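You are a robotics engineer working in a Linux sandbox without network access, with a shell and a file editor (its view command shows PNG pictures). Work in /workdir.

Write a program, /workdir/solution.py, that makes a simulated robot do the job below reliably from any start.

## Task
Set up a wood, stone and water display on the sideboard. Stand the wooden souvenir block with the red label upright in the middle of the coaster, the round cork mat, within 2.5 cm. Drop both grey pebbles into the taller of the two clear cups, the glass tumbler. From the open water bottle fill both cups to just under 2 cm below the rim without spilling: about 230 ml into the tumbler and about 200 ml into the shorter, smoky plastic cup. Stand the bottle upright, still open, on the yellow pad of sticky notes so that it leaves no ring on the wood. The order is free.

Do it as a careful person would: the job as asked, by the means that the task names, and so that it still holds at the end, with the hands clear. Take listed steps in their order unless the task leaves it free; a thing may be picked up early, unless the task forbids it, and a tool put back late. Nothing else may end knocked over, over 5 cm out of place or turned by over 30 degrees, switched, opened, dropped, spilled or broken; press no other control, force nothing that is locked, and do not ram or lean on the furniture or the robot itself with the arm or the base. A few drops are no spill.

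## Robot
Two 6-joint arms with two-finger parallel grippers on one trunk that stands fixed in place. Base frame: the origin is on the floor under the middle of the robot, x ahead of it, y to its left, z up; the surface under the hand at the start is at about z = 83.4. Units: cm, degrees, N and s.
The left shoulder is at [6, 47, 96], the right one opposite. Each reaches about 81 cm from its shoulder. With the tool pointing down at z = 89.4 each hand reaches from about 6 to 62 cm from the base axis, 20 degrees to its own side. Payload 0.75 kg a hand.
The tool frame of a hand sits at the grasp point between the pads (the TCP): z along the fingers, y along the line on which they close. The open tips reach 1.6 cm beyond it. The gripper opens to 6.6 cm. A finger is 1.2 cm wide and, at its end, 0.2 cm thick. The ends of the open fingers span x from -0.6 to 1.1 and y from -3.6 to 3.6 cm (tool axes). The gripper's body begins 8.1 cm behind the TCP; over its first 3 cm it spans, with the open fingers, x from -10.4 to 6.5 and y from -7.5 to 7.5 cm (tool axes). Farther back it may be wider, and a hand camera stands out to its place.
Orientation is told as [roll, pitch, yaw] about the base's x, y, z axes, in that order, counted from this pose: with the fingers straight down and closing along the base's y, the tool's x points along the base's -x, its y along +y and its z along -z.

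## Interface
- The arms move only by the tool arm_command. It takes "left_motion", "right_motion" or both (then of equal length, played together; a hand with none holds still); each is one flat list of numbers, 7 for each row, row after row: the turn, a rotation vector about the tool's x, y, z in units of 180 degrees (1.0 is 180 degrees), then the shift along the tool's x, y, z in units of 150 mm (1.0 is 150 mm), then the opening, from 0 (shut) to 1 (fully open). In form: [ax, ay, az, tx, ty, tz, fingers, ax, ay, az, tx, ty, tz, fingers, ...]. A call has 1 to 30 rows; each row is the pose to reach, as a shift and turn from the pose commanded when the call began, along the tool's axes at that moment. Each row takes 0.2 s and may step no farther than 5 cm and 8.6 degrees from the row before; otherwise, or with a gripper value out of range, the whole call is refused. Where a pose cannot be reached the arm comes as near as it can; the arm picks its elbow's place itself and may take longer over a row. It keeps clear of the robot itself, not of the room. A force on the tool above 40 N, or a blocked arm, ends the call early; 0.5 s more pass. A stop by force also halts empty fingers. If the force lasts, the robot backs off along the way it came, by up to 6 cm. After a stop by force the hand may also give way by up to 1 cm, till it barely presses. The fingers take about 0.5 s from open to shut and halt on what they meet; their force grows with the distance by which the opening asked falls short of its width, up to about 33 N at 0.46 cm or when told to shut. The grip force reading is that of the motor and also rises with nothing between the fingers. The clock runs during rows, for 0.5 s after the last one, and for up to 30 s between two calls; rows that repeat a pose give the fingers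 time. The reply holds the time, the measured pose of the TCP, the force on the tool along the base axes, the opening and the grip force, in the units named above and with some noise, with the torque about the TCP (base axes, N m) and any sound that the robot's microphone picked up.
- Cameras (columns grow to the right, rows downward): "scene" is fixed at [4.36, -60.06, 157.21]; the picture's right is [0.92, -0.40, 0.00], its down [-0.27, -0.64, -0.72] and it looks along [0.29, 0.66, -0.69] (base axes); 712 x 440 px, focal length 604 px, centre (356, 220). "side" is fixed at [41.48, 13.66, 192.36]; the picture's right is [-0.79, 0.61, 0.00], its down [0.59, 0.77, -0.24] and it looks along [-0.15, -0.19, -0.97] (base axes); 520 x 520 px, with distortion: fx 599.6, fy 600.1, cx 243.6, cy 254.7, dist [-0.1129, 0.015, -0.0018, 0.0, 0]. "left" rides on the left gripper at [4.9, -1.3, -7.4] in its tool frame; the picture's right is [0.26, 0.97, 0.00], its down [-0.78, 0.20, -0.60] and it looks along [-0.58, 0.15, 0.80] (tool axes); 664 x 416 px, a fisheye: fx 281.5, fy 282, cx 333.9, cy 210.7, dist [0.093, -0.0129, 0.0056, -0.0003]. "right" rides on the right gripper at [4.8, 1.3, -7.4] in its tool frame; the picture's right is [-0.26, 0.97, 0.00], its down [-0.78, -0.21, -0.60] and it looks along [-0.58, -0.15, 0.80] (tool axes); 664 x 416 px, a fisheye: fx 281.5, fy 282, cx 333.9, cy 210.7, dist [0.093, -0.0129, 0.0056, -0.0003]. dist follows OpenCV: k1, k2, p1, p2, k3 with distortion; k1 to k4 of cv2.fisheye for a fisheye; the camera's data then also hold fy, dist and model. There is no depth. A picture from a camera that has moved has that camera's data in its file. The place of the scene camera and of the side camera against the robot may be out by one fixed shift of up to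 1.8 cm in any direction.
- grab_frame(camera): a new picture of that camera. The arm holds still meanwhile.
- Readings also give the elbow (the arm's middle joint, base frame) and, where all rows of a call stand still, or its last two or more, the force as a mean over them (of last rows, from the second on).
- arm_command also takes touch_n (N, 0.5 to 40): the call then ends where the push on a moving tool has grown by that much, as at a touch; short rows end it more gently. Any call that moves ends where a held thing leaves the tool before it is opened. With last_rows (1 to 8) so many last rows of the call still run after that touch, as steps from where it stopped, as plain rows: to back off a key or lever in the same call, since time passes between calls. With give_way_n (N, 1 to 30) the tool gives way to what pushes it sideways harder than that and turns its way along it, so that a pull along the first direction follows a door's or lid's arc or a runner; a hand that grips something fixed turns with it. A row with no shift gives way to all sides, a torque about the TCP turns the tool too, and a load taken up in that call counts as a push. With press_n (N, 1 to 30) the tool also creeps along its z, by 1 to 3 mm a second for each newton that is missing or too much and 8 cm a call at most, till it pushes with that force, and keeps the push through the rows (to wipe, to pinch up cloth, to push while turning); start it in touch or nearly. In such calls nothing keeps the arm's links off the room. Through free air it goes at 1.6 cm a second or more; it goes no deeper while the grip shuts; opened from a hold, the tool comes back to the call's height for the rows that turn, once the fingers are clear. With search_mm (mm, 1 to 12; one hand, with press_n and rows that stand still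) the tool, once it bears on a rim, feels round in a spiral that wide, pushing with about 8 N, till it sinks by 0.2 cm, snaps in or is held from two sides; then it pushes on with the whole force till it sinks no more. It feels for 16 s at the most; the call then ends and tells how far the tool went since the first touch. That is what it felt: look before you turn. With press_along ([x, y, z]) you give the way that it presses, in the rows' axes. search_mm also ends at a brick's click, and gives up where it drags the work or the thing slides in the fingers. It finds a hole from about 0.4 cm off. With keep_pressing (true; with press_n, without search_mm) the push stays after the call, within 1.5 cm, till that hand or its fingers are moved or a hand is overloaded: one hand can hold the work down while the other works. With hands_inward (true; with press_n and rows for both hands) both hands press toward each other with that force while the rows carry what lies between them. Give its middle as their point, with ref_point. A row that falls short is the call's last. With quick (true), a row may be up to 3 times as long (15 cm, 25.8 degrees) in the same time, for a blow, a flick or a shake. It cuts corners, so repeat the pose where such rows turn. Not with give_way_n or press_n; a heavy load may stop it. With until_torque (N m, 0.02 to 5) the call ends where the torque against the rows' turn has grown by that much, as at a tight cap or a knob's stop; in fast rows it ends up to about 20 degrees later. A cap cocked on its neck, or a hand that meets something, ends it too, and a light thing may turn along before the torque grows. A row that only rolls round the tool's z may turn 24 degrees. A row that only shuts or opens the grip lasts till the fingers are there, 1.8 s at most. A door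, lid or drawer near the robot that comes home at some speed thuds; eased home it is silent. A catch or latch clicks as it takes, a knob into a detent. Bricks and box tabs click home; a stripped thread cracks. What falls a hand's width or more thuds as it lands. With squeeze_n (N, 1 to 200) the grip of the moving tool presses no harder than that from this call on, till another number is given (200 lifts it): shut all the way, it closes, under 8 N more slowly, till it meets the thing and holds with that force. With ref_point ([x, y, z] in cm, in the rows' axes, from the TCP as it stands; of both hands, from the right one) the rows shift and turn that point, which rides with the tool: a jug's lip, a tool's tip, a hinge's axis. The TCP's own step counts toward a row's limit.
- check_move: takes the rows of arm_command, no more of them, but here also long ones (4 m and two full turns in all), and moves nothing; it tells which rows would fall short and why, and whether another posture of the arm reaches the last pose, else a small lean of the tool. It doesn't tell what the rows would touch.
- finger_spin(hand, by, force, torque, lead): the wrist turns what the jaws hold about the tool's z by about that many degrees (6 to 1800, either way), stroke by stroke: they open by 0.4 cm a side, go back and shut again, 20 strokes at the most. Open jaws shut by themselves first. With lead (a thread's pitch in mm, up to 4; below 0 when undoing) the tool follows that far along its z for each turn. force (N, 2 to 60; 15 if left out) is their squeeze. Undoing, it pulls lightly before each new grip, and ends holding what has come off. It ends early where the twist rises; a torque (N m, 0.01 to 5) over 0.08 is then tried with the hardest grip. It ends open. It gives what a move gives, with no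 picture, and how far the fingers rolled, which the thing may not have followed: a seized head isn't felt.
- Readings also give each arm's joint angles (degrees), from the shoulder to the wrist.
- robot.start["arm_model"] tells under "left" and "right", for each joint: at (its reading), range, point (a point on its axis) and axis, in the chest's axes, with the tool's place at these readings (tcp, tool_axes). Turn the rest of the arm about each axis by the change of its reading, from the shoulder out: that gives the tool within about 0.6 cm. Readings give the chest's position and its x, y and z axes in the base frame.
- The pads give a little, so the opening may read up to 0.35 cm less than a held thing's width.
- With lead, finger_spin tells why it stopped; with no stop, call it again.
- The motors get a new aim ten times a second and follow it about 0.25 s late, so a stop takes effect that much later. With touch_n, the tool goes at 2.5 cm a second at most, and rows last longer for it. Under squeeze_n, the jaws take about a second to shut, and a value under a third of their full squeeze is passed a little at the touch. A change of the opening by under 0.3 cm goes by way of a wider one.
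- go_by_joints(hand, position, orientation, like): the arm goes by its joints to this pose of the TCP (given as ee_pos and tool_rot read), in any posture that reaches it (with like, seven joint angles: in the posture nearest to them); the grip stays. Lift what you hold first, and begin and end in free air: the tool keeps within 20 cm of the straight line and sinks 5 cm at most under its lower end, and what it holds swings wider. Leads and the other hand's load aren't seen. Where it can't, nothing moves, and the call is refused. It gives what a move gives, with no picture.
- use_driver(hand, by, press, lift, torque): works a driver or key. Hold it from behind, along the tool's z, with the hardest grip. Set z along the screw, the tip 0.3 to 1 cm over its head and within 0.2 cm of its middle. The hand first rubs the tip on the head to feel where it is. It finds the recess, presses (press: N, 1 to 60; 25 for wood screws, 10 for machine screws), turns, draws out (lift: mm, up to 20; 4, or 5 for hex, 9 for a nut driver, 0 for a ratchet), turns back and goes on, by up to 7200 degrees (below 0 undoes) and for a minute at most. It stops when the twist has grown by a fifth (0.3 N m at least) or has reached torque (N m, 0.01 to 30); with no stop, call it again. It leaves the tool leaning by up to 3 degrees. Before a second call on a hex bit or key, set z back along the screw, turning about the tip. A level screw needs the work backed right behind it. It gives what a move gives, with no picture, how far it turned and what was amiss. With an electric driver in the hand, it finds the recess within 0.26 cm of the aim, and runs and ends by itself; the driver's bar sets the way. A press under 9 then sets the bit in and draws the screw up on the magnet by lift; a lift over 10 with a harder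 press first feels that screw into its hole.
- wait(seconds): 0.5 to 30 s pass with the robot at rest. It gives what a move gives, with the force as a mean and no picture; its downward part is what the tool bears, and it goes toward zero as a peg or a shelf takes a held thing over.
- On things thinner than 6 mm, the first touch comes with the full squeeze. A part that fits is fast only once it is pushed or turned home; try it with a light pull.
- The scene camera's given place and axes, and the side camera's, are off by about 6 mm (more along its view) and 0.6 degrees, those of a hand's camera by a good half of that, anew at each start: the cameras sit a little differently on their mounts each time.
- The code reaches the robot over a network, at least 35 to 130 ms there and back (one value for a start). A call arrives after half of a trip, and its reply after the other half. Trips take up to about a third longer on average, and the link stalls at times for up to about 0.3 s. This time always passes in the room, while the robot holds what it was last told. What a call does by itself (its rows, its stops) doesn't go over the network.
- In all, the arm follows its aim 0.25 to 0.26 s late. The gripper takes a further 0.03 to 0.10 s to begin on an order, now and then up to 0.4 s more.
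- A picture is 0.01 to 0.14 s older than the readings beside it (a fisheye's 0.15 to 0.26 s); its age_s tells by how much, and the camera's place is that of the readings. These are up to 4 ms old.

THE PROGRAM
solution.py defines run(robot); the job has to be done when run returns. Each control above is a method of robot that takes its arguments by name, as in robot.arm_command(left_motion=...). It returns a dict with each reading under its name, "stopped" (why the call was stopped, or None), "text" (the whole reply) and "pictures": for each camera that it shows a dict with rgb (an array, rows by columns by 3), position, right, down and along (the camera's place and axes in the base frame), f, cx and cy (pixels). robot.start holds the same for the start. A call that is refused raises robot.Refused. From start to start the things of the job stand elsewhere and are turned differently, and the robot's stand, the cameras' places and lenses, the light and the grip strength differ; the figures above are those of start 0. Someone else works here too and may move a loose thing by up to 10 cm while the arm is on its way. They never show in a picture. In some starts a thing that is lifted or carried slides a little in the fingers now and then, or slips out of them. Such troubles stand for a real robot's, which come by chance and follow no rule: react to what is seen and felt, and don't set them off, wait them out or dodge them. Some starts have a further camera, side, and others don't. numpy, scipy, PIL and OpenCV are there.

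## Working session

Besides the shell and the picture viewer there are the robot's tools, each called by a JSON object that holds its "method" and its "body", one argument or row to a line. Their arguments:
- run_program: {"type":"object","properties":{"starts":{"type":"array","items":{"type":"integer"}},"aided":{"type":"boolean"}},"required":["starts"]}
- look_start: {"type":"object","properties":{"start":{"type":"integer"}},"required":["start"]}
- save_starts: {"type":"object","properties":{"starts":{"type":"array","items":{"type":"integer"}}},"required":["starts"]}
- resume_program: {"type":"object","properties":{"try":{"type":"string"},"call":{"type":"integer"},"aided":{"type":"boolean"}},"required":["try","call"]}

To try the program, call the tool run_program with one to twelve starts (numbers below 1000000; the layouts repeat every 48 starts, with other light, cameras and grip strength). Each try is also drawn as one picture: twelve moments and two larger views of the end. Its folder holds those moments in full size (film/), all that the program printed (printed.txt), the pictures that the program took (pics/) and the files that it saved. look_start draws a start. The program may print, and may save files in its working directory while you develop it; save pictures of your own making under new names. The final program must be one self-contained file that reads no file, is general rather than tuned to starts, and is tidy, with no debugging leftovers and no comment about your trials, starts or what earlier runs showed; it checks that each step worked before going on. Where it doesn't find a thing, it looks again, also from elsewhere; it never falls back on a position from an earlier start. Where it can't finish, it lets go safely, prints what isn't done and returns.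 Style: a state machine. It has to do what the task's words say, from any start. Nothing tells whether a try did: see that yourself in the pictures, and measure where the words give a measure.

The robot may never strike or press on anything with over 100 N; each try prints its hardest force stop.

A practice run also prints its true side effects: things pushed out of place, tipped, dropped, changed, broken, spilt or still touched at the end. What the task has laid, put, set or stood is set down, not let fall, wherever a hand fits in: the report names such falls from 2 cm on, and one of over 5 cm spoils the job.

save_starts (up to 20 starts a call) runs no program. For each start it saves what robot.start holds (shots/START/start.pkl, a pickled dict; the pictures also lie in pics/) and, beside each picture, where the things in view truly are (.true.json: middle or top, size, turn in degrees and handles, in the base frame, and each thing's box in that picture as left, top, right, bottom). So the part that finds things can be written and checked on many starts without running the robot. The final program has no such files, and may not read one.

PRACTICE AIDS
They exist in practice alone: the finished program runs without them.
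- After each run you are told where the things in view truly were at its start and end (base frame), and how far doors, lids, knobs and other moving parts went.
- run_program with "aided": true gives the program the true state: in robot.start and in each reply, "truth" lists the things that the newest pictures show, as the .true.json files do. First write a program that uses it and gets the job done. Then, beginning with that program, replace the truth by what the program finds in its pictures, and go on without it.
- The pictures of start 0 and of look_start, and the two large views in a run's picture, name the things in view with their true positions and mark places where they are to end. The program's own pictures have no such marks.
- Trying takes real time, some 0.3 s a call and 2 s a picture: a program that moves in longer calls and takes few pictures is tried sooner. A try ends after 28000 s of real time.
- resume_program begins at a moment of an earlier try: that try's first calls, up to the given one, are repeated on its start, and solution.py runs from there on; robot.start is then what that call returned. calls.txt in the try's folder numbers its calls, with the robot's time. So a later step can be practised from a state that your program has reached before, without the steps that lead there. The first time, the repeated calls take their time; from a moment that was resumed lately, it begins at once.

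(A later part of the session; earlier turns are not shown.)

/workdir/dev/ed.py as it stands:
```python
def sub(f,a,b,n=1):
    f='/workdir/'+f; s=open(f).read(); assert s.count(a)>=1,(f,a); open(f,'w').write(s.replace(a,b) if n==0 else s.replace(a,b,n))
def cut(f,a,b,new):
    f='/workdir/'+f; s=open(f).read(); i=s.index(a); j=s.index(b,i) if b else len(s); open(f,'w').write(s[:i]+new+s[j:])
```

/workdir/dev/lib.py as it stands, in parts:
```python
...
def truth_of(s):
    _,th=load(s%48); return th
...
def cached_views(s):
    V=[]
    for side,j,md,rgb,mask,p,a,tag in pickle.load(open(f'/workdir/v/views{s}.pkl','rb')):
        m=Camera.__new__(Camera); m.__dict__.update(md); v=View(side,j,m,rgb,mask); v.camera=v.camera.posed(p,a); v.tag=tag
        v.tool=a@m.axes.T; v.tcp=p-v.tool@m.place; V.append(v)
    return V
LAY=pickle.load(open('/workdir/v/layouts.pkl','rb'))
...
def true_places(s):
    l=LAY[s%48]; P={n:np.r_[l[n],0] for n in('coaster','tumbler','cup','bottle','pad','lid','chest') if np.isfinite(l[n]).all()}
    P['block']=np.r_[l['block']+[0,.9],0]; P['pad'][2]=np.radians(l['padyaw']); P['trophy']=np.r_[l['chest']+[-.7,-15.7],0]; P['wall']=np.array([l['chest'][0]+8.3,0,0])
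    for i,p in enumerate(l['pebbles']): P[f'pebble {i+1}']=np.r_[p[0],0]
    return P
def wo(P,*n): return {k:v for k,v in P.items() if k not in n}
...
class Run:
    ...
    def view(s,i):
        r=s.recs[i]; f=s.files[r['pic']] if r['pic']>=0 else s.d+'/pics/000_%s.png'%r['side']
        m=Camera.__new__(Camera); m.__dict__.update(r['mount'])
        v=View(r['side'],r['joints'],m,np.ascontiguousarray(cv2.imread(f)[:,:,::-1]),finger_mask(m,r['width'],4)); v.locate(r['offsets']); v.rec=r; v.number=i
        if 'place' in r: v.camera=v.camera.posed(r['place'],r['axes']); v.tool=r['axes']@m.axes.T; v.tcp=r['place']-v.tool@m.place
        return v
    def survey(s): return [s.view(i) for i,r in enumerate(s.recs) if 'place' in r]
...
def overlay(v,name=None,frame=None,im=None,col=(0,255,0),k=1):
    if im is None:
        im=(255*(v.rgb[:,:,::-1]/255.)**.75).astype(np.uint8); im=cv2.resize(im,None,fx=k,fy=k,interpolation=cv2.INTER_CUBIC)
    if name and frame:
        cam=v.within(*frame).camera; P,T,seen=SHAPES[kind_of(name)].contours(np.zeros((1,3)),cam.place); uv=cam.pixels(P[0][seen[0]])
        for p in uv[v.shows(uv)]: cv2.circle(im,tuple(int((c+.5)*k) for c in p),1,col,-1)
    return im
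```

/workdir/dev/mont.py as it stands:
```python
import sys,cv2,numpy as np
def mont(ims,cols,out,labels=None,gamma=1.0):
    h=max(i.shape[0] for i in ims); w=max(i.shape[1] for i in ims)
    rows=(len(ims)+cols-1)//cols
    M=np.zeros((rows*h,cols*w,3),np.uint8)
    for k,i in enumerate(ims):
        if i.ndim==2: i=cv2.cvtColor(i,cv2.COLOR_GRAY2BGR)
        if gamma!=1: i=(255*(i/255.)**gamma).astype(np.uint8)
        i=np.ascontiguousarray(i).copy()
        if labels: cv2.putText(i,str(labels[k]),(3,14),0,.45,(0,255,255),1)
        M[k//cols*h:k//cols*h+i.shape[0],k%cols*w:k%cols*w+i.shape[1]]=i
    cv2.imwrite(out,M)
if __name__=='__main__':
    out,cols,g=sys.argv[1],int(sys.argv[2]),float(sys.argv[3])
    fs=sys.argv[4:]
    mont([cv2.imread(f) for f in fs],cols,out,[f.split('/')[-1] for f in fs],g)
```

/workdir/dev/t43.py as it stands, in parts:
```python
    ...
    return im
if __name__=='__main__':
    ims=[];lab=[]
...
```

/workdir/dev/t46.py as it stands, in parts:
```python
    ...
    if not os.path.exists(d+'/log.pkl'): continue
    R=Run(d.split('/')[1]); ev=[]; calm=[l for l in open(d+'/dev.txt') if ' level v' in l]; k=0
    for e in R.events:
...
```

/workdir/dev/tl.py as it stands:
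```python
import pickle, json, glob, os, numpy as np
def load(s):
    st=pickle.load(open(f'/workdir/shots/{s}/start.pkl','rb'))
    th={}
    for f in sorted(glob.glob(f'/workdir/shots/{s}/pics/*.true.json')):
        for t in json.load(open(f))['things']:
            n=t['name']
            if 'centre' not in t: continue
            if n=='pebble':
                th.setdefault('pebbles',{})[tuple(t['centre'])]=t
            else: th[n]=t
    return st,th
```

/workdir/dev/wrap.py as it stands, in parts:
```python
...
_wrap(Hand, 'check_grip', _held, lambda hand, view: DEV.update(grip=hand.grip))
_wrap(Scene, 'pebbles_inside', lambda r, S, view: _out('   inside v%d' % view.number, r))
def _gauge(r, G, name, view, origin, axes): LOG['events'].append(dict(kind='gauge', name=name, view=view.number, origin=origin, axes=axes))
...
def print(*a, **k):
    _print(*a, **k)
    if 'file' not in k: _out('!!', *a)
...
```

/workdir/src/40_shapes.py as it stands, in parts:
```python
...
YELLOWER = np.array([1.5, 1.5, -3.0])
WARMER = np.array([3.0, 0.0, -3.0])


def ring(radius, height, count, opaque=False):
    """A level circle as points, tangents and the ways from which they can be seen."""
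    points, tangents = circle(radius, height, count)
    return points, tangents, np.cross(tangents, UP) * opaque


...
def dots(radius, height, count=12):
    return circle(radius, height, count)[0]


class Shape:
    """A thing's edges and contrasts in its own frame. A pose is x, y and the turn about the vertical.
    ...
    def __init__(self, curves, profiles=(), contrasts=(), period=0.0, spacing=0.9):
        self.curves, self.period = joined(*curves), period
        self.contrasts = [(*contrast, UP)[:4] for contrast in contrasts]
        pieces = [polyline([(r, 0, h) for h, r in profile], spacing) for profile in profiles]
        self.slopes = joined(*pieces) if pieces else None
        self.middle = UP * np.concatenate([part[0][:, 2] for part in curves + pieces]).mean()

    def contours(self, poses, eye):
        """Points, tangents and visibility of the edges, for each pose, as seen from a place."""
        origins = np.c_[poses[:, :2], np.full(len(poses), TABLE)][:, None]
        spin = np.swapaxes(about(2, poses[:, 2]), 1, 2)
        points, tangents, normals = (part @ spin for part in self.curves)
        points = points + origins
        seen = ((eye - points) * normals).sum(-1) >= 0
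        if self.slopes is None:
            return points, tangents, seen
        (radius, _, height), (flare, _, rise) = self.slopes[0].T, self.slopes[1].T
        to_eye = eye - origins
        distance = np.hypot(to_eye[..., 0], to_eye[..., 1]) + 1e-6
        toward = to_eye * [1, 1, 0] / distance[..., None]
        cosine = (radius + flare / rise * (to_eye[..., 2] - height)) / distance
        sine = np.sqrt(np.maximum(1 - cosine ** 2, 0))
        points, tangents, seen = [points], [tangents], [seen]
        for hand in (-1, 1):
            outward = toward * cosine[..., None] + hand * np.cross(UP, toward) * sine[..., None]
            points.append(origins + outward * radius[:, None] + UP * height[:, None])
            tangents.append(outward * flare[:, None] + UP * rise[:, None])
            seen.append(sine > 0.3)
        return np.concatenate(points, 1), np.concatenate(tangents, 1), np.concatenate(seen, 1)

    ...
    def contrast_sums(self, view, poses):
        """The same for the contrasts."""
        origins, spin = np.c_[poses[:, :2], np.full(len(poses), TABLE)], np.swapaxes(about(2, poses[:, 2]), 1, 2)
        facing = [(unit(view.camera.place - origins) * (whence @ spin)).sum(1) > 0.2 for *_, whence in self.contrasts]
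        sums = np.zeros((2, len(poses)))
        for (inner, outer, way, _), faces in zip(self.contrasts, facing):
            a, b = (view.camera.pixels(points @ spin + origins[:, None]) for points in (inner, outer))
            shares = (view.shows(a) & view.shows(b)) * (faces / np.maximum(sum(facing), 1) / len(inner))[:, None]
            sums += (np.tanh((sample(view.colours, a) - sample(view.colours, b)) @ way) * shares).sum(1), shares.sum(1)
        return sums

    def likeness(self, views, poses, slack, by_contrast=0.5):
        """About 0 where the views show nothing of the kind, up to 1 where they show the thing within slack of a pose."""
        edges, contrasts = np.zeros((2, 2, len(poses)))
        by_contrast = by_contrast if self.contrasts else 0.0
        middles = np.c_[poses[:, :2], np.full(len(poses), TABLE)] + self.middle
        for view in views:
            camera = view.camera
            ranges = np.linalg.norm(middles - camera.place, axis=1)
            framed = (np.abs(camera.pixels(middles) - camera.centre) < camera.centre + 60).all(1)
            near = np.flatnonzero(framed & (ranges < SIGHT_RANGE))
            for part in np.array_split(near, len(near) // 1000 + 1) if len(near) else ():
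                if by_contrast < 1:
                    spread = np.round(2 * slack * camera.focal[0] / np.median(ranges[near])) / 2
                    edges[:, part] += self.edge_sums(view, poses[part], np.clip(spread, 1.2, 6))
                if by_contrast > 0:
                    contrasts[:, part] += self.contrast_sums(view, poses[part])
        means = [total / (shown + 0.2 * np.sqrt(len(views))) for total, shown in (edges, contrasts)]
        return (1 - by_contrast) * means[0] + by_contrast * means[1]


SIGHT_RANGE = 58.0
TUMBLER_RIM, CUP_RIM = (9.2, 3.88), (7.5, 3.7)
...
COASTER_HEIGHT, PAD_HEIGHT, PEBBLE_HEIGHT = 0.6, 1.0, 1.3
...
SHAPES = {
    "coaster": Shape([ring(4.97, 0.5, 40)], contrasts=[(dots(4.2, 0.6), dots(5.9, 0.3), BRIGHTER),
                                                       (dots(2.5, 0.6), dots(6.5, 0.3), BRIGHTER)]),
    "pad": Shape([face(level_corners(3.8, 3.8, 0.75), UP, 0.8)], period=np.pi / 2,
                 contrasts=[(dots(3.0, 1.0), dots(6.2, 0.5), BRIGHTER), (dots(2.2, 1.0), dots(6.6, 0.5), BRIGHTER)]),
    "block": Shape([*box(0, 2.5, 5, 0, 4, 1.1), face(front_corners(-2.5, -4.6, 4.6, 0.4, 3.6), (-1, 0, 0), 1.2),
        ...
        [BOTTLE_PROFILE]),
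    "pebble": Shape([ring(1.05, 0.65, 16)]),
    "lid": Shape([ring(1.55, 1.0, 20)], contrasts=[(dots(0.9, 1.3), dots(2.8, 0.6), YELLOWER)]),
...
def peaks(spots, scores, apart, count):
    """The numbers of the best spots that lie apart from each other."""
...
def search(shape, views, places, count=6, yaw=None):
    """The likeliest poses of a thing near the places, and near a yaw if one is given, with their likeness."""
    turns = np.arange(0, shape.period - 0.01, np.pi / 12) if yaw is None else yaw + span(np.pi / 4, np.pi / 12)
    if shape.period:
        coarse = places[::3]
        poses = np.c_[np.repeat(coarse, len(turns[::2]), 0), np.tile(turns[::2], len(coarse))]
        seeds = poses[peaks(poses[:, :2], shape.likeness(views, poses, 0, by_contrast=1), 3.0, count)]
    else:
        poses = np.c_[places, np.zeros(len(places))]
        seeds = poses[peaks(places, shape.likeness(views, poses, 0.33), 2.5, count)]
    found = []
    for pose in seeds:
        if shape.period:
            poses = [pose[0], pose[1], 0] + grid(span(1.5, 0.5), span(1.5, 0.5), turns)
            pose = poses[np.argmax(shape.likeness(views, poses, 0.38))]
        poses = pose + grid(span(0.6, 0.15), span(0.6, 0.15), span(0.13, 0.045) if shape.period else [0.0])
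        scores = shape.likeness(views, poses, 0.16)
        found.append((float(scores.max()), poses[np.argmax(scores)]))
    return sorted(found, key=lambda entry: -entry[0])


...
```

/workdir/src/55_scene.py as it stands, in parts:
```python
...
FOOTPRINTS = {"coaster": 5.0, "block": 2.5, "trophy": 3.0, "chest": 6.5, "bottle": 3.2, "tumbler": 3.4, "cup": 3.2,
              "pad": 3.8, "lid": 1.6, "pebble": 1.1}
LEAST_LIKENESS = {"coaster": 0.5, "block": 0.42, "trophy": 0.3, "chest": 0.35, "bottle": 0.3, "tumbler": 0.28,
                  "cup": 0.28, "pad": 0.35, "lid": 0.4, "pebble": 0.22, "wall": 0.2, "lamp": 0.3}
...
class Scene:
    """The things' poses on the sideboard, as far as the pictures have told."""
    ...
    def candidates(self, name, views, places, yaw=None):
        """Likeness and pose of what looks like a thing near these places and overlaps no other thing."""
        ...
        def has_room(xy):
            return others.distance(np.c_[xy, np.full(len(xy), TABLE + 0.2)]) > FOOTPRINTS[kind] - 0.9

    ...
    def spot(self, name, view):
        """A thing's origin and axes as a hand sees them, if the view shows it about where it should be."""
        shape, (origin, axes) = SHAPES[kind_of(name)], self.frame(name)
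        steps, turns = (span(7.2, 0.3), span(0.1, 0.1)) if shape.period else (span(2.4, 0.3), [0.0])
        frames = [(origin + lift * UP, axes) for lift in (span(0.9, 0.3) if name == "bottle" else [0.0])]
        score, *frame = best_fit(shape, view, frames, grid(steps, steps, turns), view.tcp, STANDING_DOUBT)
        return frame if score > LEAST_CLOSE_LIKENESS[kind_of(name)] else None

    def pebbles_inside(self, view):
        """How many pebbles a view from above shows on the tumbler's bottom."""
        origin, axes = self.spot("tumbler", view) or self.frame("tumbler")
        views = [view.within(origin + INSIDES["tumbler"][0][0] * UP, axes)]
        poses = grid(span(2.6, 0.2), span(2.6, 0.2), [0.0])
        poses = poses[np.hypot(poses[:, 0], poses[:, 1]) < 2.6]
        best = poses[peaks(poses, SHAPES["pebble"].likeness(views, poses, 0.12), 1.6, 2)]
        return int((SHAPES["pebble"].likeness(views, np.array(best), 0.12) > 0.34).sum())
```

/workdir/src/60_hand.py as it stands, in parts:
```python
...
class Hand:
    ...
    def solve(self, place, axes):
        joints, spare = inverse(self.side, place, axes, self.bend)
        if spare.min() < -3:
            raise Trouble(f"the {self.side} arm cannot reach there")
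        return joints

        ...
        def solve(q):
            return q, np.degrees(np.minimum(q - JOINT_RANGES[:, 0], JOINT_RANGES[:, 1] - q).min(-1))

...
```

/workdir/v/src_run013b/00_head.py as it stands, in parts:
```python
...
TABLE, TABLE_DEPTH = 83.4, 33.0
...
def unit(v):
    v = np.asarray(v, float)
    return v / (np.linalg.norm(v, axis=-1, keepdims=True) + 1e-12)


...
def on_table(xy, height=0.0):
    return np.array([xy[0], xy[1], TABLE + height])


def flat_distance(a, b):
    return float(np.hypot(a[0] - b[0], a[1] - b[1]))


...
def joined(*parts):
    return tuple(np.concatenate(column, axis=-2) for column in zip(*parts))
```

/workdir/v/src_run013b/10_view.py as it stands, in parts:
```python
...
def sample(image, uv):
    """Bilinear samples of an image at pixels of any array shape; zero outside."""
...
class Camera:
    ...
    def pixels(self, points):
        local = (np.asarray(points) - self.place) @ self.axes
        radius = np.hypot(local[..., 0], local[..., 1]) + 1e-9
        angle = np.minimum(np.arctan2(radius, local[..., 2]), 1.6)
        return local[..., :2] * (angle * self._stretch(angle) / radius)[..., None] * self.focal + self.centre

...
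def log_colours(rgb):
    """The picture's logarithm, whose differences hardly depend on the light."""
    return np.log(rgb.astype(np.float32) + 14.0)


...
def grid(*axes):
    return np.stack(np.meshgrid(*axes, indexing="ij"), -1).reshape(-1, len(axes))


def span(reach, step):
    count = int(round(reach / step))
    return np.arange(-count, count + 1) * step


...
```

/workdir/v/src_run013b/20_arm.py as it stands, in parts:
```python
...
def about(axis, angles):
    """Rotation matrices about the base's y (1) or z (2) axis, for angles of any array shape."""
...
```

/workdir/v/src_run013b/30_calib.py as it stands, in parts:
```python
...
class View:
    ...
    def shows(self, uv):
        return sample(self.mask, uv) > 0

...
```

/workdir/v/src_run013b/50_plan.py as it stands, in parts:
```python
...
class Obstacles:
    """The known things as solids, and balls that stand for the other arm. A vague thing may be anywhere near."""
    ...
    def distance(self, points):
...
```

```bash
cd /workdir
python - <<'E'
exec(open('/workdir/dev/lib.py').read())
import collections
c=collections.Counter(); F=[]
for s in range(48):
    for t in truth_of(s):
        t=t if isinstance(t,dict) else truth_of(s)[t]
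        print(t) if s==0 and 'pebble' in str(t)[:200] and not F else None; F.append(1)
    break
print(LAY[0]['pebbles'])
d=[];g=[];e=[]
for s in range(48):
    T=true_places(s); d.append(flat_distance(T['pebble 1'],T['pebble 2']))
    for n in('pebble 1','pebble 2'):
        g.append(Obstacles(wo(T,'pebble 1','pebble 2','coaster')).distance(on_table(T[n],.2)[None])[0]); e.append(T[n][0]-(T['wall'][0]-33))
print('apart',np.sort(d)[:8],'gap',np.sort(g)[:8],'front',np.sort(e)[:12])
print(collections.Counter(str(p[1:]) for l in LAY.values() for p in l['pebbles']).most_common(3) if isinstance(LAY,dict) else collections.Counter(str(p[1]) for l in LAY for p in l['pebbles']).most_common(4))
E
```

```text
[(array([36.8, -9.6]), [2.8, 2.1, 1.3], 67.0), (array([ 38.4, -14.3]), [2.0, 2.3, 1.3], -53.0)]
apart [4.02 4.96 5.43 5.6  5.61 5.82 6.49 6.81] gap [2.79 3.06 3.11 3.24 3.32 3.63 3.66 3.7 ] front [0.9 1.  1.2 1.2 1.6 2.1 2.9 3.  3.1 3.2 3.2 3.5]
[('([2.0, 2.3, 1.3], -53.0)', 2), ('([2.0, 2.3, 1.3], 171.0)', 2), ('([2.0, 2.3, 1.3], 99.0)', 2)]
```

```bash
cd /workdir; cat > dev/t51.py <<'E'
exec(open('/workdir/dev/lib.py').read())
class Blob(Shape):
    def __init__(self, half, count=20):
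        super().__init__([ring(1.0, half[2], count)], period=np.pi); self.half=np.array(half)
    def contours(self, poses, eye):
        centres = np.c_[poses[:, :2], np.full(len(poses), TABLE)] + self.middle
        stretch = about(2, poses[:, 2]) * self.half
        sight = unit(np.linalg.solve(stretch, (eye - centres)[..., None])[..., 0])
        across = unit(np.cross(sight, [0.6, 0.8, 0.0]))
        plane = np.stack([across, np.cross(sight, across), 0 * sight], 1) @ np.swapaxes(stretch, 1, 2)
        points, tangents, _ = self.curves
        return centres[:, None] + points @ plane, tangents @ plane, np.ones((len(poses), len(points)), bool)
def inner(views,poses):
    s=np.zeros(len(poses));c=s+1e-3
    P=np.c_[poses[:,:2],np.full(len(poses),TABLE+.8)][:,None]+np.vstack([dots(.45,0,6),[0,0,0]])
    for v in views:
        uv=v.camera.pixels(P); m=v.shows(uv)&(np.linalg.norm(P-v.camera.place,axis=-1)<50)
        t=sample(v.tensor,uv); s+=(np.sqrt(t[...,0]+t[...,2])*m).sum(1); c+=m.sum(1)
    return s/c
B=Blob((1.27,1.03,.65)); RING=SHAPES['pebble']
def ranked(views,places,S,n=12):
    poses=np.c_[places,np.zeros(len(places))]; out=[]
    for p in poses[peaks(places,RING.likeness(views,poses,.33),2.5,n)]:
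        q=p+grid(span(.6,.1),span(.6,.1),np.arange(0,3.1,np.pi/6) if S.period else [0.]); s=S.likeness(views,q,.12); b=q[np.argmax(s)]
        out.append((s.max(),b,inner(views,b[None])[0]))
    return out
def report(tag,views,T,places):
    ob=Obstacles(wo(T,'pebble 1','pebble 2')); places=places[(ob.distance(np.c_[places,np.full(len(places),TABLE+.2)])>.3)&(places[:,0]>T['wall'][0]-33.5)]; o=tag
    for S in(RING,B):
        r=ranked(views,places,S); tr=lambda p:min([flat_distance(p,T[n]) for n in T if 'pebble' in n]+[9])<1.5
        o+=' | T '+' '.join('%.2f/%2.0f'%(s,1e3*i) for s,p,i in r if tr(p))+' F '+' '.join('%.2f/%2.0f'%(s,1e3*i) for s,p,i in sorted([x for x in r if not tr(x[1])],key=lambda x:-x[0])[:3])
    print(o,flush=True)
if __name__=='__main__':
    area=grid(np.arange(20,76,.6),np.arange(-62,50,.6))
    for s in (100,101,102,103): report(str(s),cached_views(s),true_places(s),area)
    for s in (116,117,118,119,120,121,122,124,127):
        R=Run('013_start%d'%s); report(str(s),R.survey(),true_places(s),area)
    for s,vs in ((119,(18,19)),(119,(26,27,28)),(119,(30,31)),(119,(33,34)),(121,(20,21)),(122,(19,20,21)),(122,(23,24)),(122,(26,27)),(122,(29,30))):
        R=Run('013_start%d'%s); V=[R.view(i) for i in vs]; T=wo(V[0].rec['places'],'pebble 1','pebble 2')
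        for k,t in enumerate([t for t in V[0].rec['truth'] if t['name']=='pebble' and 'centre' in t]): T['pebble %d'%(k+1)]=np.r_[t['centre'][:2],0]
        c=V[0].rec['places'][V[0].rec['task']][:2]; report('%d %s'%(s,vs),V,T,c+grid(span(14,.6),span(14,.6)))
E
python dev/t51.py
```

```text
100 | T 0.60/84 0.45/44 F 0.41/21 0.27/34 0.25/31 | T 0.63/84 0.57/45 F 0.45/22 0.31/34 0.26/ 8
101 | T 0.50/67 0.35/54 F 0.33/19 0.29/ 0 0.27/ 4 | T 0.57/67 0.43/60 F 0.34/ 0 0.33/18 0.31/ 5
102 | T 0.64/89 0.50/31 F 0.31/21 0.29/35 0.27/20 | T 0.67/89 0.56/30 F 0.38/36 0.34/20 0.31/36
103 | T 0.71/80 0.50/60 F 0.32/25 0.27/ 6 0.26/ 0 | T 0.74/80 0.59/59 F 0.37/25 0.29/ 6 0.28/ 0
116 | T 0.62/27 0.59/49 F 0.57/10 0.32/ 0 0.29/ 0 | T 0.68/27 0.63/52 F 0.62/ 9 0.33/ 0 0.33/ 0
117 | T 0.76/52 0.50/52 F 0.28/58 0.26/41 0.24/65 | T 0.75/52 0.56/53 F 0.33/52 0.31/43 0.27/61
118 | T 0.63/73 0.47/62 F 0.25/ 0 0.23/28 0.22/ 0 | T 0.67/76 0.55/62 F 0.28/27 0.26/ 0 0.26/ 0
119 | T 0.77/62 0.45/62 F 0.28/36 0.25/28 0.24/17 | T 0.77/62 0.51/62 F 0.30/27 0.29/36 0.26/38
120 | T 0.68/66 0.52/48 F 0.32/15 0.27/31 0.26/48 | T 0.71/66 0.55/52 F 0.34/14 0.27/44 0.27/ 0
121 | T 0.74/53 0.46/51 F 0.28/25 0.28/51 0.24/34 | T 0.76/53 0.59/53 F 0.32/51 0.29/40 0.28/30
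122 | T 0.66/34 0.63/51 F 0.29/40 0.26/27 0.22/29 | T 0.64/38 0.63/51 F 0.29/40 0.29/24 0.24/ 0
124 | T 0.67/72 0.53/47 F 0.39/17 0.30/69 0.25/ 0 | T 0.68/72 0.61/47 F 0.46/16 0.30/29 0.30/74
127 | T 0.73/59 0.60/42 F 0.29/51 0.27/24 0.27/34 | T 0.76/59 0.58/45 F 0.33/24 0.29/27 0.27/ 6
119 (18, 19) | T 0.61/22 F 0.35/ 0 0.33/ 0 0.27/63 | T 0.62/22 F 0.34/ 0 0.32/ 0 0.31/79
119 (26, 27, 28) | T  F 0.38/ 0 0.33/19 0.31/118 | T  F 0.30/ 0 0.28/41 0.25/19
119 (30, 31) | T  F 0.33/14 0.28/39 0.25/28 | T  F 0.31/12 0.29/89 0.28/41
119 (33, 34) | T  F 0.32/72 0.32/56 0.27/57 | T  F 0.31/46 0.30/104 0.29/22
121 (20, 21) | T 0.52/44 F 0.26/32 0.25/10 0.24/34 | T 0.61/40 F 0.26/11 0.25/31 0.25/69
122 (19, 20, 21) | T 0.34/ 0 F 0.35/213 0.33/113 0.32/127 | T 0.59/ 0 F 0.26/16 0.25/101 0.24/13
122 (23, 24) | T  F 0.37/19 0.34/10 0.29/37 | T  F 0.34/12 0.33/37 0.31/21
122 (26, 27) | T 0.43/41 F 0.29/120 0.27/35 0.25/40 | T 0.48/38 F 0.35/135 0.29/33 0.23/20
122 (29, 30) | T  F 0.35/27 0.34/20 0.27/19 | T  F 0.35/17 0.34/29 0.31/26
```

```bash
cd /workdir; cat > dev/t52.py <<'E'
exec(open('/workdir/dev/t51.py').read().split("if __name__")[0])
area=grid(np.arange(20,76,.6),np.arange(-62,50,.6)); ims=[];lab=[]
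for s in (100,101,102,103,116,124):
    V=cached_views(s) if s<104 else Run('013_start%d'%s).survey(); T=true_places(s); ob=Obstacles(wo(T,'pebble 1','pebble 2'))
    places=area[(ob.distance(np.c_[area,np.full(len(area),TABLE+.2)])>.3)&(area[:,0]>T['wall'][0]-33.5)]
    for sc,p,i in sorted(ranked(V,places,B),key=lambda x:-x[0])[1:3]:
        c=on_table(p,.65); vs=sorted([v for v in V if v.shows(v.camera.pixels(c)[None])[0]],key=lambda v:np.linalg.norm(v.camera.place-c))[:2]
        print(s,'%.2f'%sc,p,'rel',p[:2]-T['chest'][:2],'lid' in T,[round(np.linalg.norm(v.camera.place-c)) for v in vs])
        for v in vs: ims.append(cv2.resize(cv2.getRectSubPix(overlay(v),(50,50),tuple(map(float,v.camera.pixels(c)))),None,fx=4,fy=4,interpolation=cv2.INTER_CUBIC)); lab.append('%d %.2f'%(s,sc))
os.remove('v/a.png'); mont(ims,8,'v/a.png',lab)
E
python dev/t52.py
```

```text
100 0.57 [ 45.6  -36.5    2.62] rel [ -5.1 -44.1] True [39, 39]
100 0.45 [41.7   5.3   2.09] rel [-9.  -2.3] True [44, 44]
101 0.43 [ 34.   -10.2    0.52] rel [-21.7 -39.6] True [39, 41]
101 0.34 [62.9  -2.    1.57] rel [  7.2 -31.4] True [55, 56]
102 0.56 [ 46.3 -20.4   0. ] rel [ -4.4 -41.4] True [40, 43]
102 0.38 [41.6  14.6   1.57] rel [-9.1 -6.4] True [43, 46]
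103 0.59 [ 38.3  -29.9    2.09] rel [-17.4 -39.6] True [40, 40]
103 0.37 [46.2   5.4   2.09] rel [-9.5 -4.3] True [47, 48]
116 0.63 [ 50.3  -22.7    1.05] rel [-13.7 -41.5] False [42, 42]
116 0.62 [ 60.9  -41.3    1.05] rel [ -3.1 -60.1] False [48, 50]
124 0.61 [ 39.2  -27.6    2.09] rel [-16.5 -42.4] True [39, 39]
124 0.46 [46.   10.5   2.09] rel [-9.7 -4.3] True [45, 45]
```

View /workdir/v/a.png

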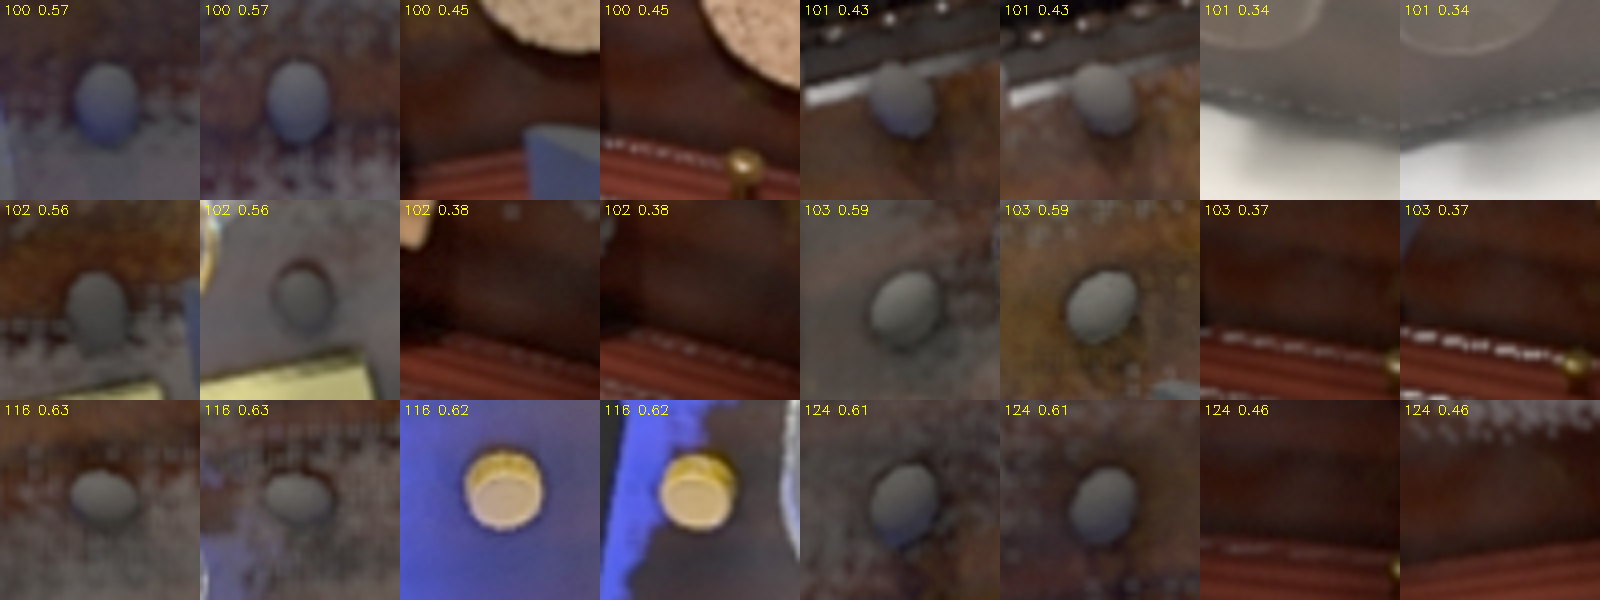

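```bash
cd /workdir; cat > dev/t53.py <<'E'
exec(open('/workdir/dev/lib.py').read())
W=[]
for f in sorted(glob.glob('shots/*/pics/*right.true.json'))+sorted(glob.glob('shots/*/pics/*left.true.json')):
    im=cv2.imread(f.replace('.true.json','.png'))[:,:,::-1]; L=cv2.GaussianBlur(log_colours(im),(0,0),1.2); T=json.load(open(f)); T=T if isinstance(T,list) else T.get('things',T)
    for t in T:
        if t['name']=='pebble':
            b=t['box']; 
            if min(b[2]-b[0],b[3]-b[1])>=11: c=L[int((b[1]+b[3])/2),int((b[0]+b[2])/2)]; W.append((c[0]-c[2],c[0]-c[1],np.exp(c.mean())-14,max(t['size'])))
W=np.array(W); print(len(W))
for k in(2.3,2.8): print(k,np.percentile(W[W[:,3]==k,:3],[0,5,50,95,100],axis=0).T)
E
python dev/t53.py
```

```text
Traceback (most recent call last):
  File "/workdir/dev/t53.py", line 7, in <module>
    b=t['box'];
      ~^^^^^^^
KeyError: 'box'
```

```bash
cd /workdir; python - <<'E'
import json
T=json.load(open('shots/0/pics/000_right.true.json')); T=T if isinstance(T,list) else T.get('things',T)
print([t for t in T if t['name']=='pebble'])
E
sed -i "s/b=t\['box'\];/b=[v for k,v in t.items() if 'box' in k or 'pic' in k][0]/" dev/t53.py; python dev/t53.py
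```

```text
[{'name': 'pebble', 'centre': [36.8, -9.6, 84.1], 'size': [2.8, 2.1, 1.3], 'yaw': 67.0, 'tilt': 0, 'foot_top_z': [83.4, 84.7], 'box': [401, 102, 421, 114]}, {'name': 'pebble', 'centre': [38.4, -14.3, 84.1], 'size': [2.0, 2.3, 1.3], 'yaw': -53.0, 'tilt': 0, 'foot_top_z': [83.4, 84.8], 'box': [373, 119, 389, 135]}]Traceback (most recent call last):
  File "/workdir/dev/t53.py", line 7, in <module>
    b=[v for k,v in t.items() if 'box' in k or 'pic' in k][0]
      ~~~~~~~~~~~~~~~~~~~~~~~~~~~~~~~~~~~~~~~~~~~~~~~~~~~~^^^
IndexError: list index out of range
```

```bash
cd /workdir; sed -i "s/if t\['name'\]=='pebble':/if t['name']=='pebble' and 'box' in t:/" dev/t53.py; python dev/t53.py
```

```text
131
2.3 [[ -0.12  -0.05   0.05   0.14   0.2 ]
 [ -0.08  -0.02   0.02   0.07   0.08]
 [ 40.47  74.2  115.88 137.57 150.83]]
2.8 [[ -0.24  -0.09   0.02   0.13   0.14]
 [ -0.07  -0.02   0.02   0.08   0.1 ]
 [  0.31  35.5   55.85  70.77 229.02]]
```

```bash
cd /workdir; python - <<'E'
exec(open('/workdir/dev/ed.py').read())
f='src/40_shapes.py'
sub(f,"        self.curves, self.period = joined(*curves), period\n","        self.curves, self.period = joined(*curves), period\n        self.wobble = span(0.135, 0.045) if period else [0.0]\n")
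sub(f,"span(0.13, 0.045) if shape.period else [0.0])","shape.wobble)")
sub(f,"SIGHT_RANGE = ",'''class Stone(Shape):
    """A grey ellipsoid."""

    def __init__(self, half_axes):
        super().__init__([ring(1.0, half_axes[2], 20)])
        self.half_axes, self.wobble = np.array(half_axes), np.arange(6) * np.pi / 6

    def contours(self, poses, eye):
        middles, stretch = on_table(poses) + self.middle, about(2, poses[:, 2]) * self.half_axes
        sight = unit(np.linalg.solve(stretch, (eye - middles)[..., None])[..., 0])
        across = unit(np.cross(sight, [0.6, 0.8, 0.0]))
        plane = np.stack([across, np.cross(sight, across), 0 * sight], 1) @ np.swapaxes(stretch, 1, 2)
        points, tangents, _ = self.curves
        return middles[:, None] + points @ plane, tangents @ plane, np.ones((len(poses), len(points)), bool)

    def edge_sums(self, view, poses, spread):
        """Whatever is as warm in colour as wood or brass counts against it."""
        total, shown = super().edge_sums(view, poses, spread)
        red, _, blue = sample(view.colours, view.camera.pixels(on_table(poses) + self.middle)).T
        return np.array([total - 0.4 * shown * np.clip((red - blue - 0.22) / 0.25, 0, 1), shown])


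SIGHT_RANGE = ''')
sub(f,'"pebble": Shape([ring(1.05, 0.65, 16)]),','"pebble": Stone((1.27, 1.03, PEBBLE_HEIGHT / 2)),')
sub(f,"origins = np.c_[poses[:, :2], np.full(len(poses), TABLE)][:, None]","origins = on_table(poses)[:, None]")
sub(f,"origins, spin = np.c_[poses[:, :2], np.full(len(poses), TABLE)], np","origins, spin = on_table(poses), np")
sub(f,"middles = np.c_[poses[:, :2], np.full(len(poses), TABLE)] + self.middle","middles = on_table(poses) + self.middle")
sub(f,"WARMER = np.array([3.0, 0.0, -3.0])\n","")
sub('src/00_head.py',"    return np.array([xy[0], xy[1], TABLE + height])","    return np.insert(np.asarray(xy, float)[..., :2], 2, TABLE + height, axis=-1)")
f='src/55_scene.py'
sub(f,"            return others.distance(np.c_[xy, np.full(len(xy), TABLE + 0.2)]) > FOOTPRINTS[kind] - 0.9","            return (others.distance(on_table(xy, 0.2)) > FOOTPRINTS[kind] - 0.9) & (xy[:, 0] > others.front - 1.5)")
sub(f,"        steps, turns = (span(7.2, 0.3), span(0.1, 0.1)) if shape.period else (span(2.4, 0.3), [0.0])\n","        steps = span(7.2 if shape.period else 2.4, 0.3)\n")
sub(f,"grid(steps, steps, turns), view.tcp","grid(steps, steps, shape.wobble[::2]), view.tcp")
cut(f,"        poses = grid(span(2.6, 0.2)",None,'''        poses = grid(span(2.7, 0.15), span(2.7, 0.15), SHAPES["pebble"].wobble)
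        poses = poses[np.hypot(poses[:, 0], poses[:, 1]) < 2.7]
        scores = SHAPES["pebble"].likeness(views, poses, 0.1)
        return int((scores[peaks(poses[:, :2], scores, 1.6, 2)] > 0.4).sum())
''')
E
cat > dev/t54.py <<'E'
exec(open('/workdir/dev/lib.py').read())
LEAST_LIKENESS['pebble']=0
def report(tag,views,T,places):
    S=Scene(); S.places=wo(T,'pebble 1','pebble 2'); t0=time.time(); r=S.candidates('pebble 1',views,places); tr=lambda p:min([flat_distance(p,T[n]) for n in T if 'pebble' in n]+[9])<1.5
    print(tag,'T',' '.join('%.2f'%s for s,p in r if tr(p)),'F',' '.join('%.2f'%s for s,p in r if not tr(p)),'%.1fs'%(time.time()-t0),flush=True)
area=grid(np.arange(20,76,.6),np.arange(-62,50,.6))
for s in (100,101,102,103): report(str(s),cached_views(s),true_places(s),area)
for s in (116,117,118,119,120,121,122,124,127):
    R=Run('013_start%d'%s); report(str(s),R.survey(),true_places(s),area)
for s,vs in ((119,(18,19)),(119,(26,27,28)),(119,(30,31)),(119,(33,34)),(121,(20,21)),(122,(19,20,21)),(122,(23,24)),(122,(26,27)),(122,(29,30))):
    R=Run('013_start%d'%s); V=[R.view(i) for i in vs]; T=wo(V[0].rec['places'],'pebble 1','pebble 2')
    for k,t in enumerate([t for t in V[0].rec['truth'] if t['name']=='pebble' and 'centre' in t]): T['pebble %d'%(k+1)]=np.r_[t['centre'][:2],0]
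    c=V[0].rec['places'][V[0].rec['task']][:2]; report('%d %s'%(s,vs),V,T,c+grid(span(14,.6),span(14,.6)))
_p=peaks; Q=[]
def peaks(a,s,ap,n): r=_p(a,s,ap,n); Q.append(s[_p(a,s,ap,3)]); return r
for s in (116,117,118,119,120,121,122,124,127):
    R=Run('013_start%d'%s); o=''
    for l in open(R.d+'/dev.txt'):
        if 'inside v' in l:
            v=R.view(int(l.split('inside v')[1].split()[0])); S=Scene(); S.places=v.rec['places']; o+=' %d %s'%(S.pebbles_inside(v),Q[-1])
    print(s,o)
E
python dev/t54.py; python dev/t48.py '013*' pebble 50 | cut -c1-100
```

```text
100 T 0.63 0.57 F 0.26 0.22 0.19 0.17 0.4s
101 T 0.57 0.43 F 0.34 0.26 0.25 0.24 0.4s
102 T 0.67 0.56 F 0.27 0.27 0.23 0.21 0.4s
103 T 0.73 0.59 F 0.29 0.27 0.21 0.18 0.4s
116 T 0.67 0.63 F 0.42 0.23 0.22 0.17 0.4s
117 T 0.74 0.56 F 0.27 0.23 0.21 0.16 0.5s
118 T 0.66 0.55 F 0.27 0.26 0.25 0.21 0.4s
119 T 0.77 0.51 F 0.24 0.23 0.22 0.20 0.4s
120 T 0.71 0.55 F 0.24 0.23 0.21 0.20 0.4s
121 T 0.75 0.58 F 0.29 0.26 0.25 0.18 0.4s
122 T 0.64 0.63 F 0.23 0.20 0.19 0.4s
124 T 0.67 0.61 F 0.25 0.23 0.18 0.4s
127 T 0.76 0.58 F 0.27 0.23 0.23 0.19 0.4s
119 (18, 19) T 0.60 F 0.34 0.26 0.25 0.24 0.23 0.1s
119 (26, 27, 28) T  F 0.49 0.26 0.25 0.22 0.21 0.17 0.1s
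119 (30, 31) T  F 0.30 0.30 0.27 0.21 0.21 0.17 0.1s
119 (33, 34) T  F 0.31 0.26 0.25 0.24 0.17 0.1s
121 (20, 21) T 0.60 F 0.23 0.22 0.21 0.16 0.1s
122 (19, 20, 21) T 0.59 F 0.26 0.25 0.20 0.18 0.17 0.1s
122 (23, 24) T  F 0.33 0.33 0.30 0.27 0.26 0.25 0.1s
122 (26, 27) T 0.46 F 0.33 0.21 0.20 0.18 0.17 0.1s
122 (29, 30) T  F 0.32 0.27 0.25 0.23 0.1s
116  1 [0.71 0.3  0.27] 2 [0.73 0.55 0.32]
117  1 [0.69 0.34 0.26] 2 [0.68 0.53 0.2 ]
118  1 [0.75 0.37 0.32] 2 [0.75 0.49 0.34]
119  1 [0.51 0.34 0.31] 1 [0.57 0.39 0.32]
120  1 [0.73 0.32 0.28] 2 [0.68 0.45 0.34]
121  1 [0.69 0.32 0.26] 2 [0.73 0.62 0.33]
122  0 [0.37 0.31 0.3 ] 1 [0.73 0.36 0.33]
124  1 [0.74 0.32 0.32] 2 [0.6  0.43 0.35]
127  1 [0.72 0.34 0.33] 1 [0.74 0.36 0.36]
116 pebble 1 v16 pick_pebble rng 17 [0.77 0.74 0.73 0.68 0.59] err [0.57 0.13 0.02] was [0.27 0.06 0
116 pebble 2 v19 pick_pebble rng 17 [0.66 0.49 0.39 0.35 0.21] err [-0.03 -0.01  0.25] was [-0.2  -0
117 pebble 1 v16 pick_pebble rng 18 [0.76 0.74 0.66 0.34 0.27] err [ 0.23 -0.57 -0.17] was [ 0.15 -0
117 pebble 2 v19 pick_pebble rng 18 [0.73 0.7  0.64 0.6  0.34] err [ 0.17 -0.61  0.17] was [ 0.14 -0
118 pebble 1 v16 pick_pebble rng 17 [0.49 0.36 0.33 0.28 0.26] err [0.57 0.48 0.05] was [0.74 0.49 0
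118 pebble 2 v19 pick_pebble rng 18 [0.63 0.56 0.52 0.48 0.35] err [0.53 0.6  0.12] was [0.64 0.39 0
119 pebble 1 v16 pick_pebble rng 17 [0.71 0.61 0.57 0.31 0.21] err [-0.35  0.24 -0.23] was [-0.44  0
119 pebble 1 v17 pick_pebble rng 18 [0.2  0.17 0.17 0.12 0.04] err None was None 0.2s
119 pebble 1 v20 pick_pebble rng 17 [0.71 0.68 0.63 0.56 0.47] err [-0.28  0.19 -0.27] was [-0.28  0
119 pebble 2 v23 pick_pebble rng 18 [0.73 0.52 0.47 0.26 0.19] err [-0.51 -0.02  0.15] was [-0.51 -0
119 pebble 2 v29 pick_pebble rng 21 [0.24 0.2  0.16 0.13 0.07] err None was None 0.2s
119 pebble 2 v32 pick_pebble rng 20 [0.23 0.2  0.18 0.17 0.17] err None was None 0.2s
119 pebble 2 v35 pick_pebble rng 26 [0.28 0.24 0.22 0.21 0.11] err None was None 0.2s
119 pebble 2 v38 pick_pebble rng 25 [0.26 0.26 0.2  0.15 0.15] err None was None 0.2s
120 pebble 1 v16 pick_pebble rng 18 [0.76 0.76 0.73 0.73 0.62] err [-0.12  0.4  -0.05] was [-0.52  0
120 pebble 2 v19 pick_pebble rng 18 [0.74 0.62 0.55 0.51 0.38] err [-0.61  0.31  0.19] was [-0.78  0
121 pebble 1 v16 pick_pebble rng 18 [0.63 0.62 0.57 0.55 0.18] err [ 0.06  0.04 -0.18] was [-0.07  0
121 pebble 2 v19 pick_pebble rng 18 [0.54 0.45 0.37 0.31 0.26] err [0.14 0.13 0.04] was None 0.2s
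121 pebble 2 v22 pick_pebble rng 18 [0.56 0.52 0.27 0.15 0.09] err [ 0.01 -0.42 -0.08] was [ 0.02 -0
122 pebble 1 v16 pick_pebble rng 18 [0.67 0.62 0.5  0.41 0.32] err [ 0.33  0.38 -0.02] was [0.23 0.3
122 pebble 1 v22 pick_pebble rng 18 [0.24 0.24 0.2  0.17 0.13] err None was None 0.2s
122 pebble 1 v25 pick_pebble rng 20 [0.17 0.16 0.15 0.13 0.09] err None was None 0.2s
122 pebble 1 v28 pick_pebble rng 22 [0.32 0.29 0.27 0.22 0.17] err None was None 0.2s
122 pebble 1 v31 pick_pebble rng 22 [ 0.18  0.17  0.15  0.07 -0.02] err None was None 0.2s
122 pebble 2 v32 pick_pebble rng 16 [0.76 0.67 0.61 0.21 0.14] err [ 0.49  0.47 -0.24] was [0.38 0.5
124 pebble 1 v19 pick_pebble rng 18 [0.74 0.67 0.64 0.39 0.39] err [-0.19  0.74 -0.18] was [-0.17  0
124 pebble 2 v22 pick_pebble rng 18 [0.65 0.54 0.42 0.31 0.16] err [-0.18  0.7   0.24] was [-0.39  0
127 pebble 1 v16 pick_pebble rng 19 [0.66 0.64 0.64 0.61 0.6 ] err [-0.35 -0.23 -0.16] was [-0.49 -0
127 pebble 2 v19 pick_pebble rng 18 [0.68 0.67 0.54 0.48 0.42] err [-0.55 -0.14  0.12] was [-0.81 -0
```

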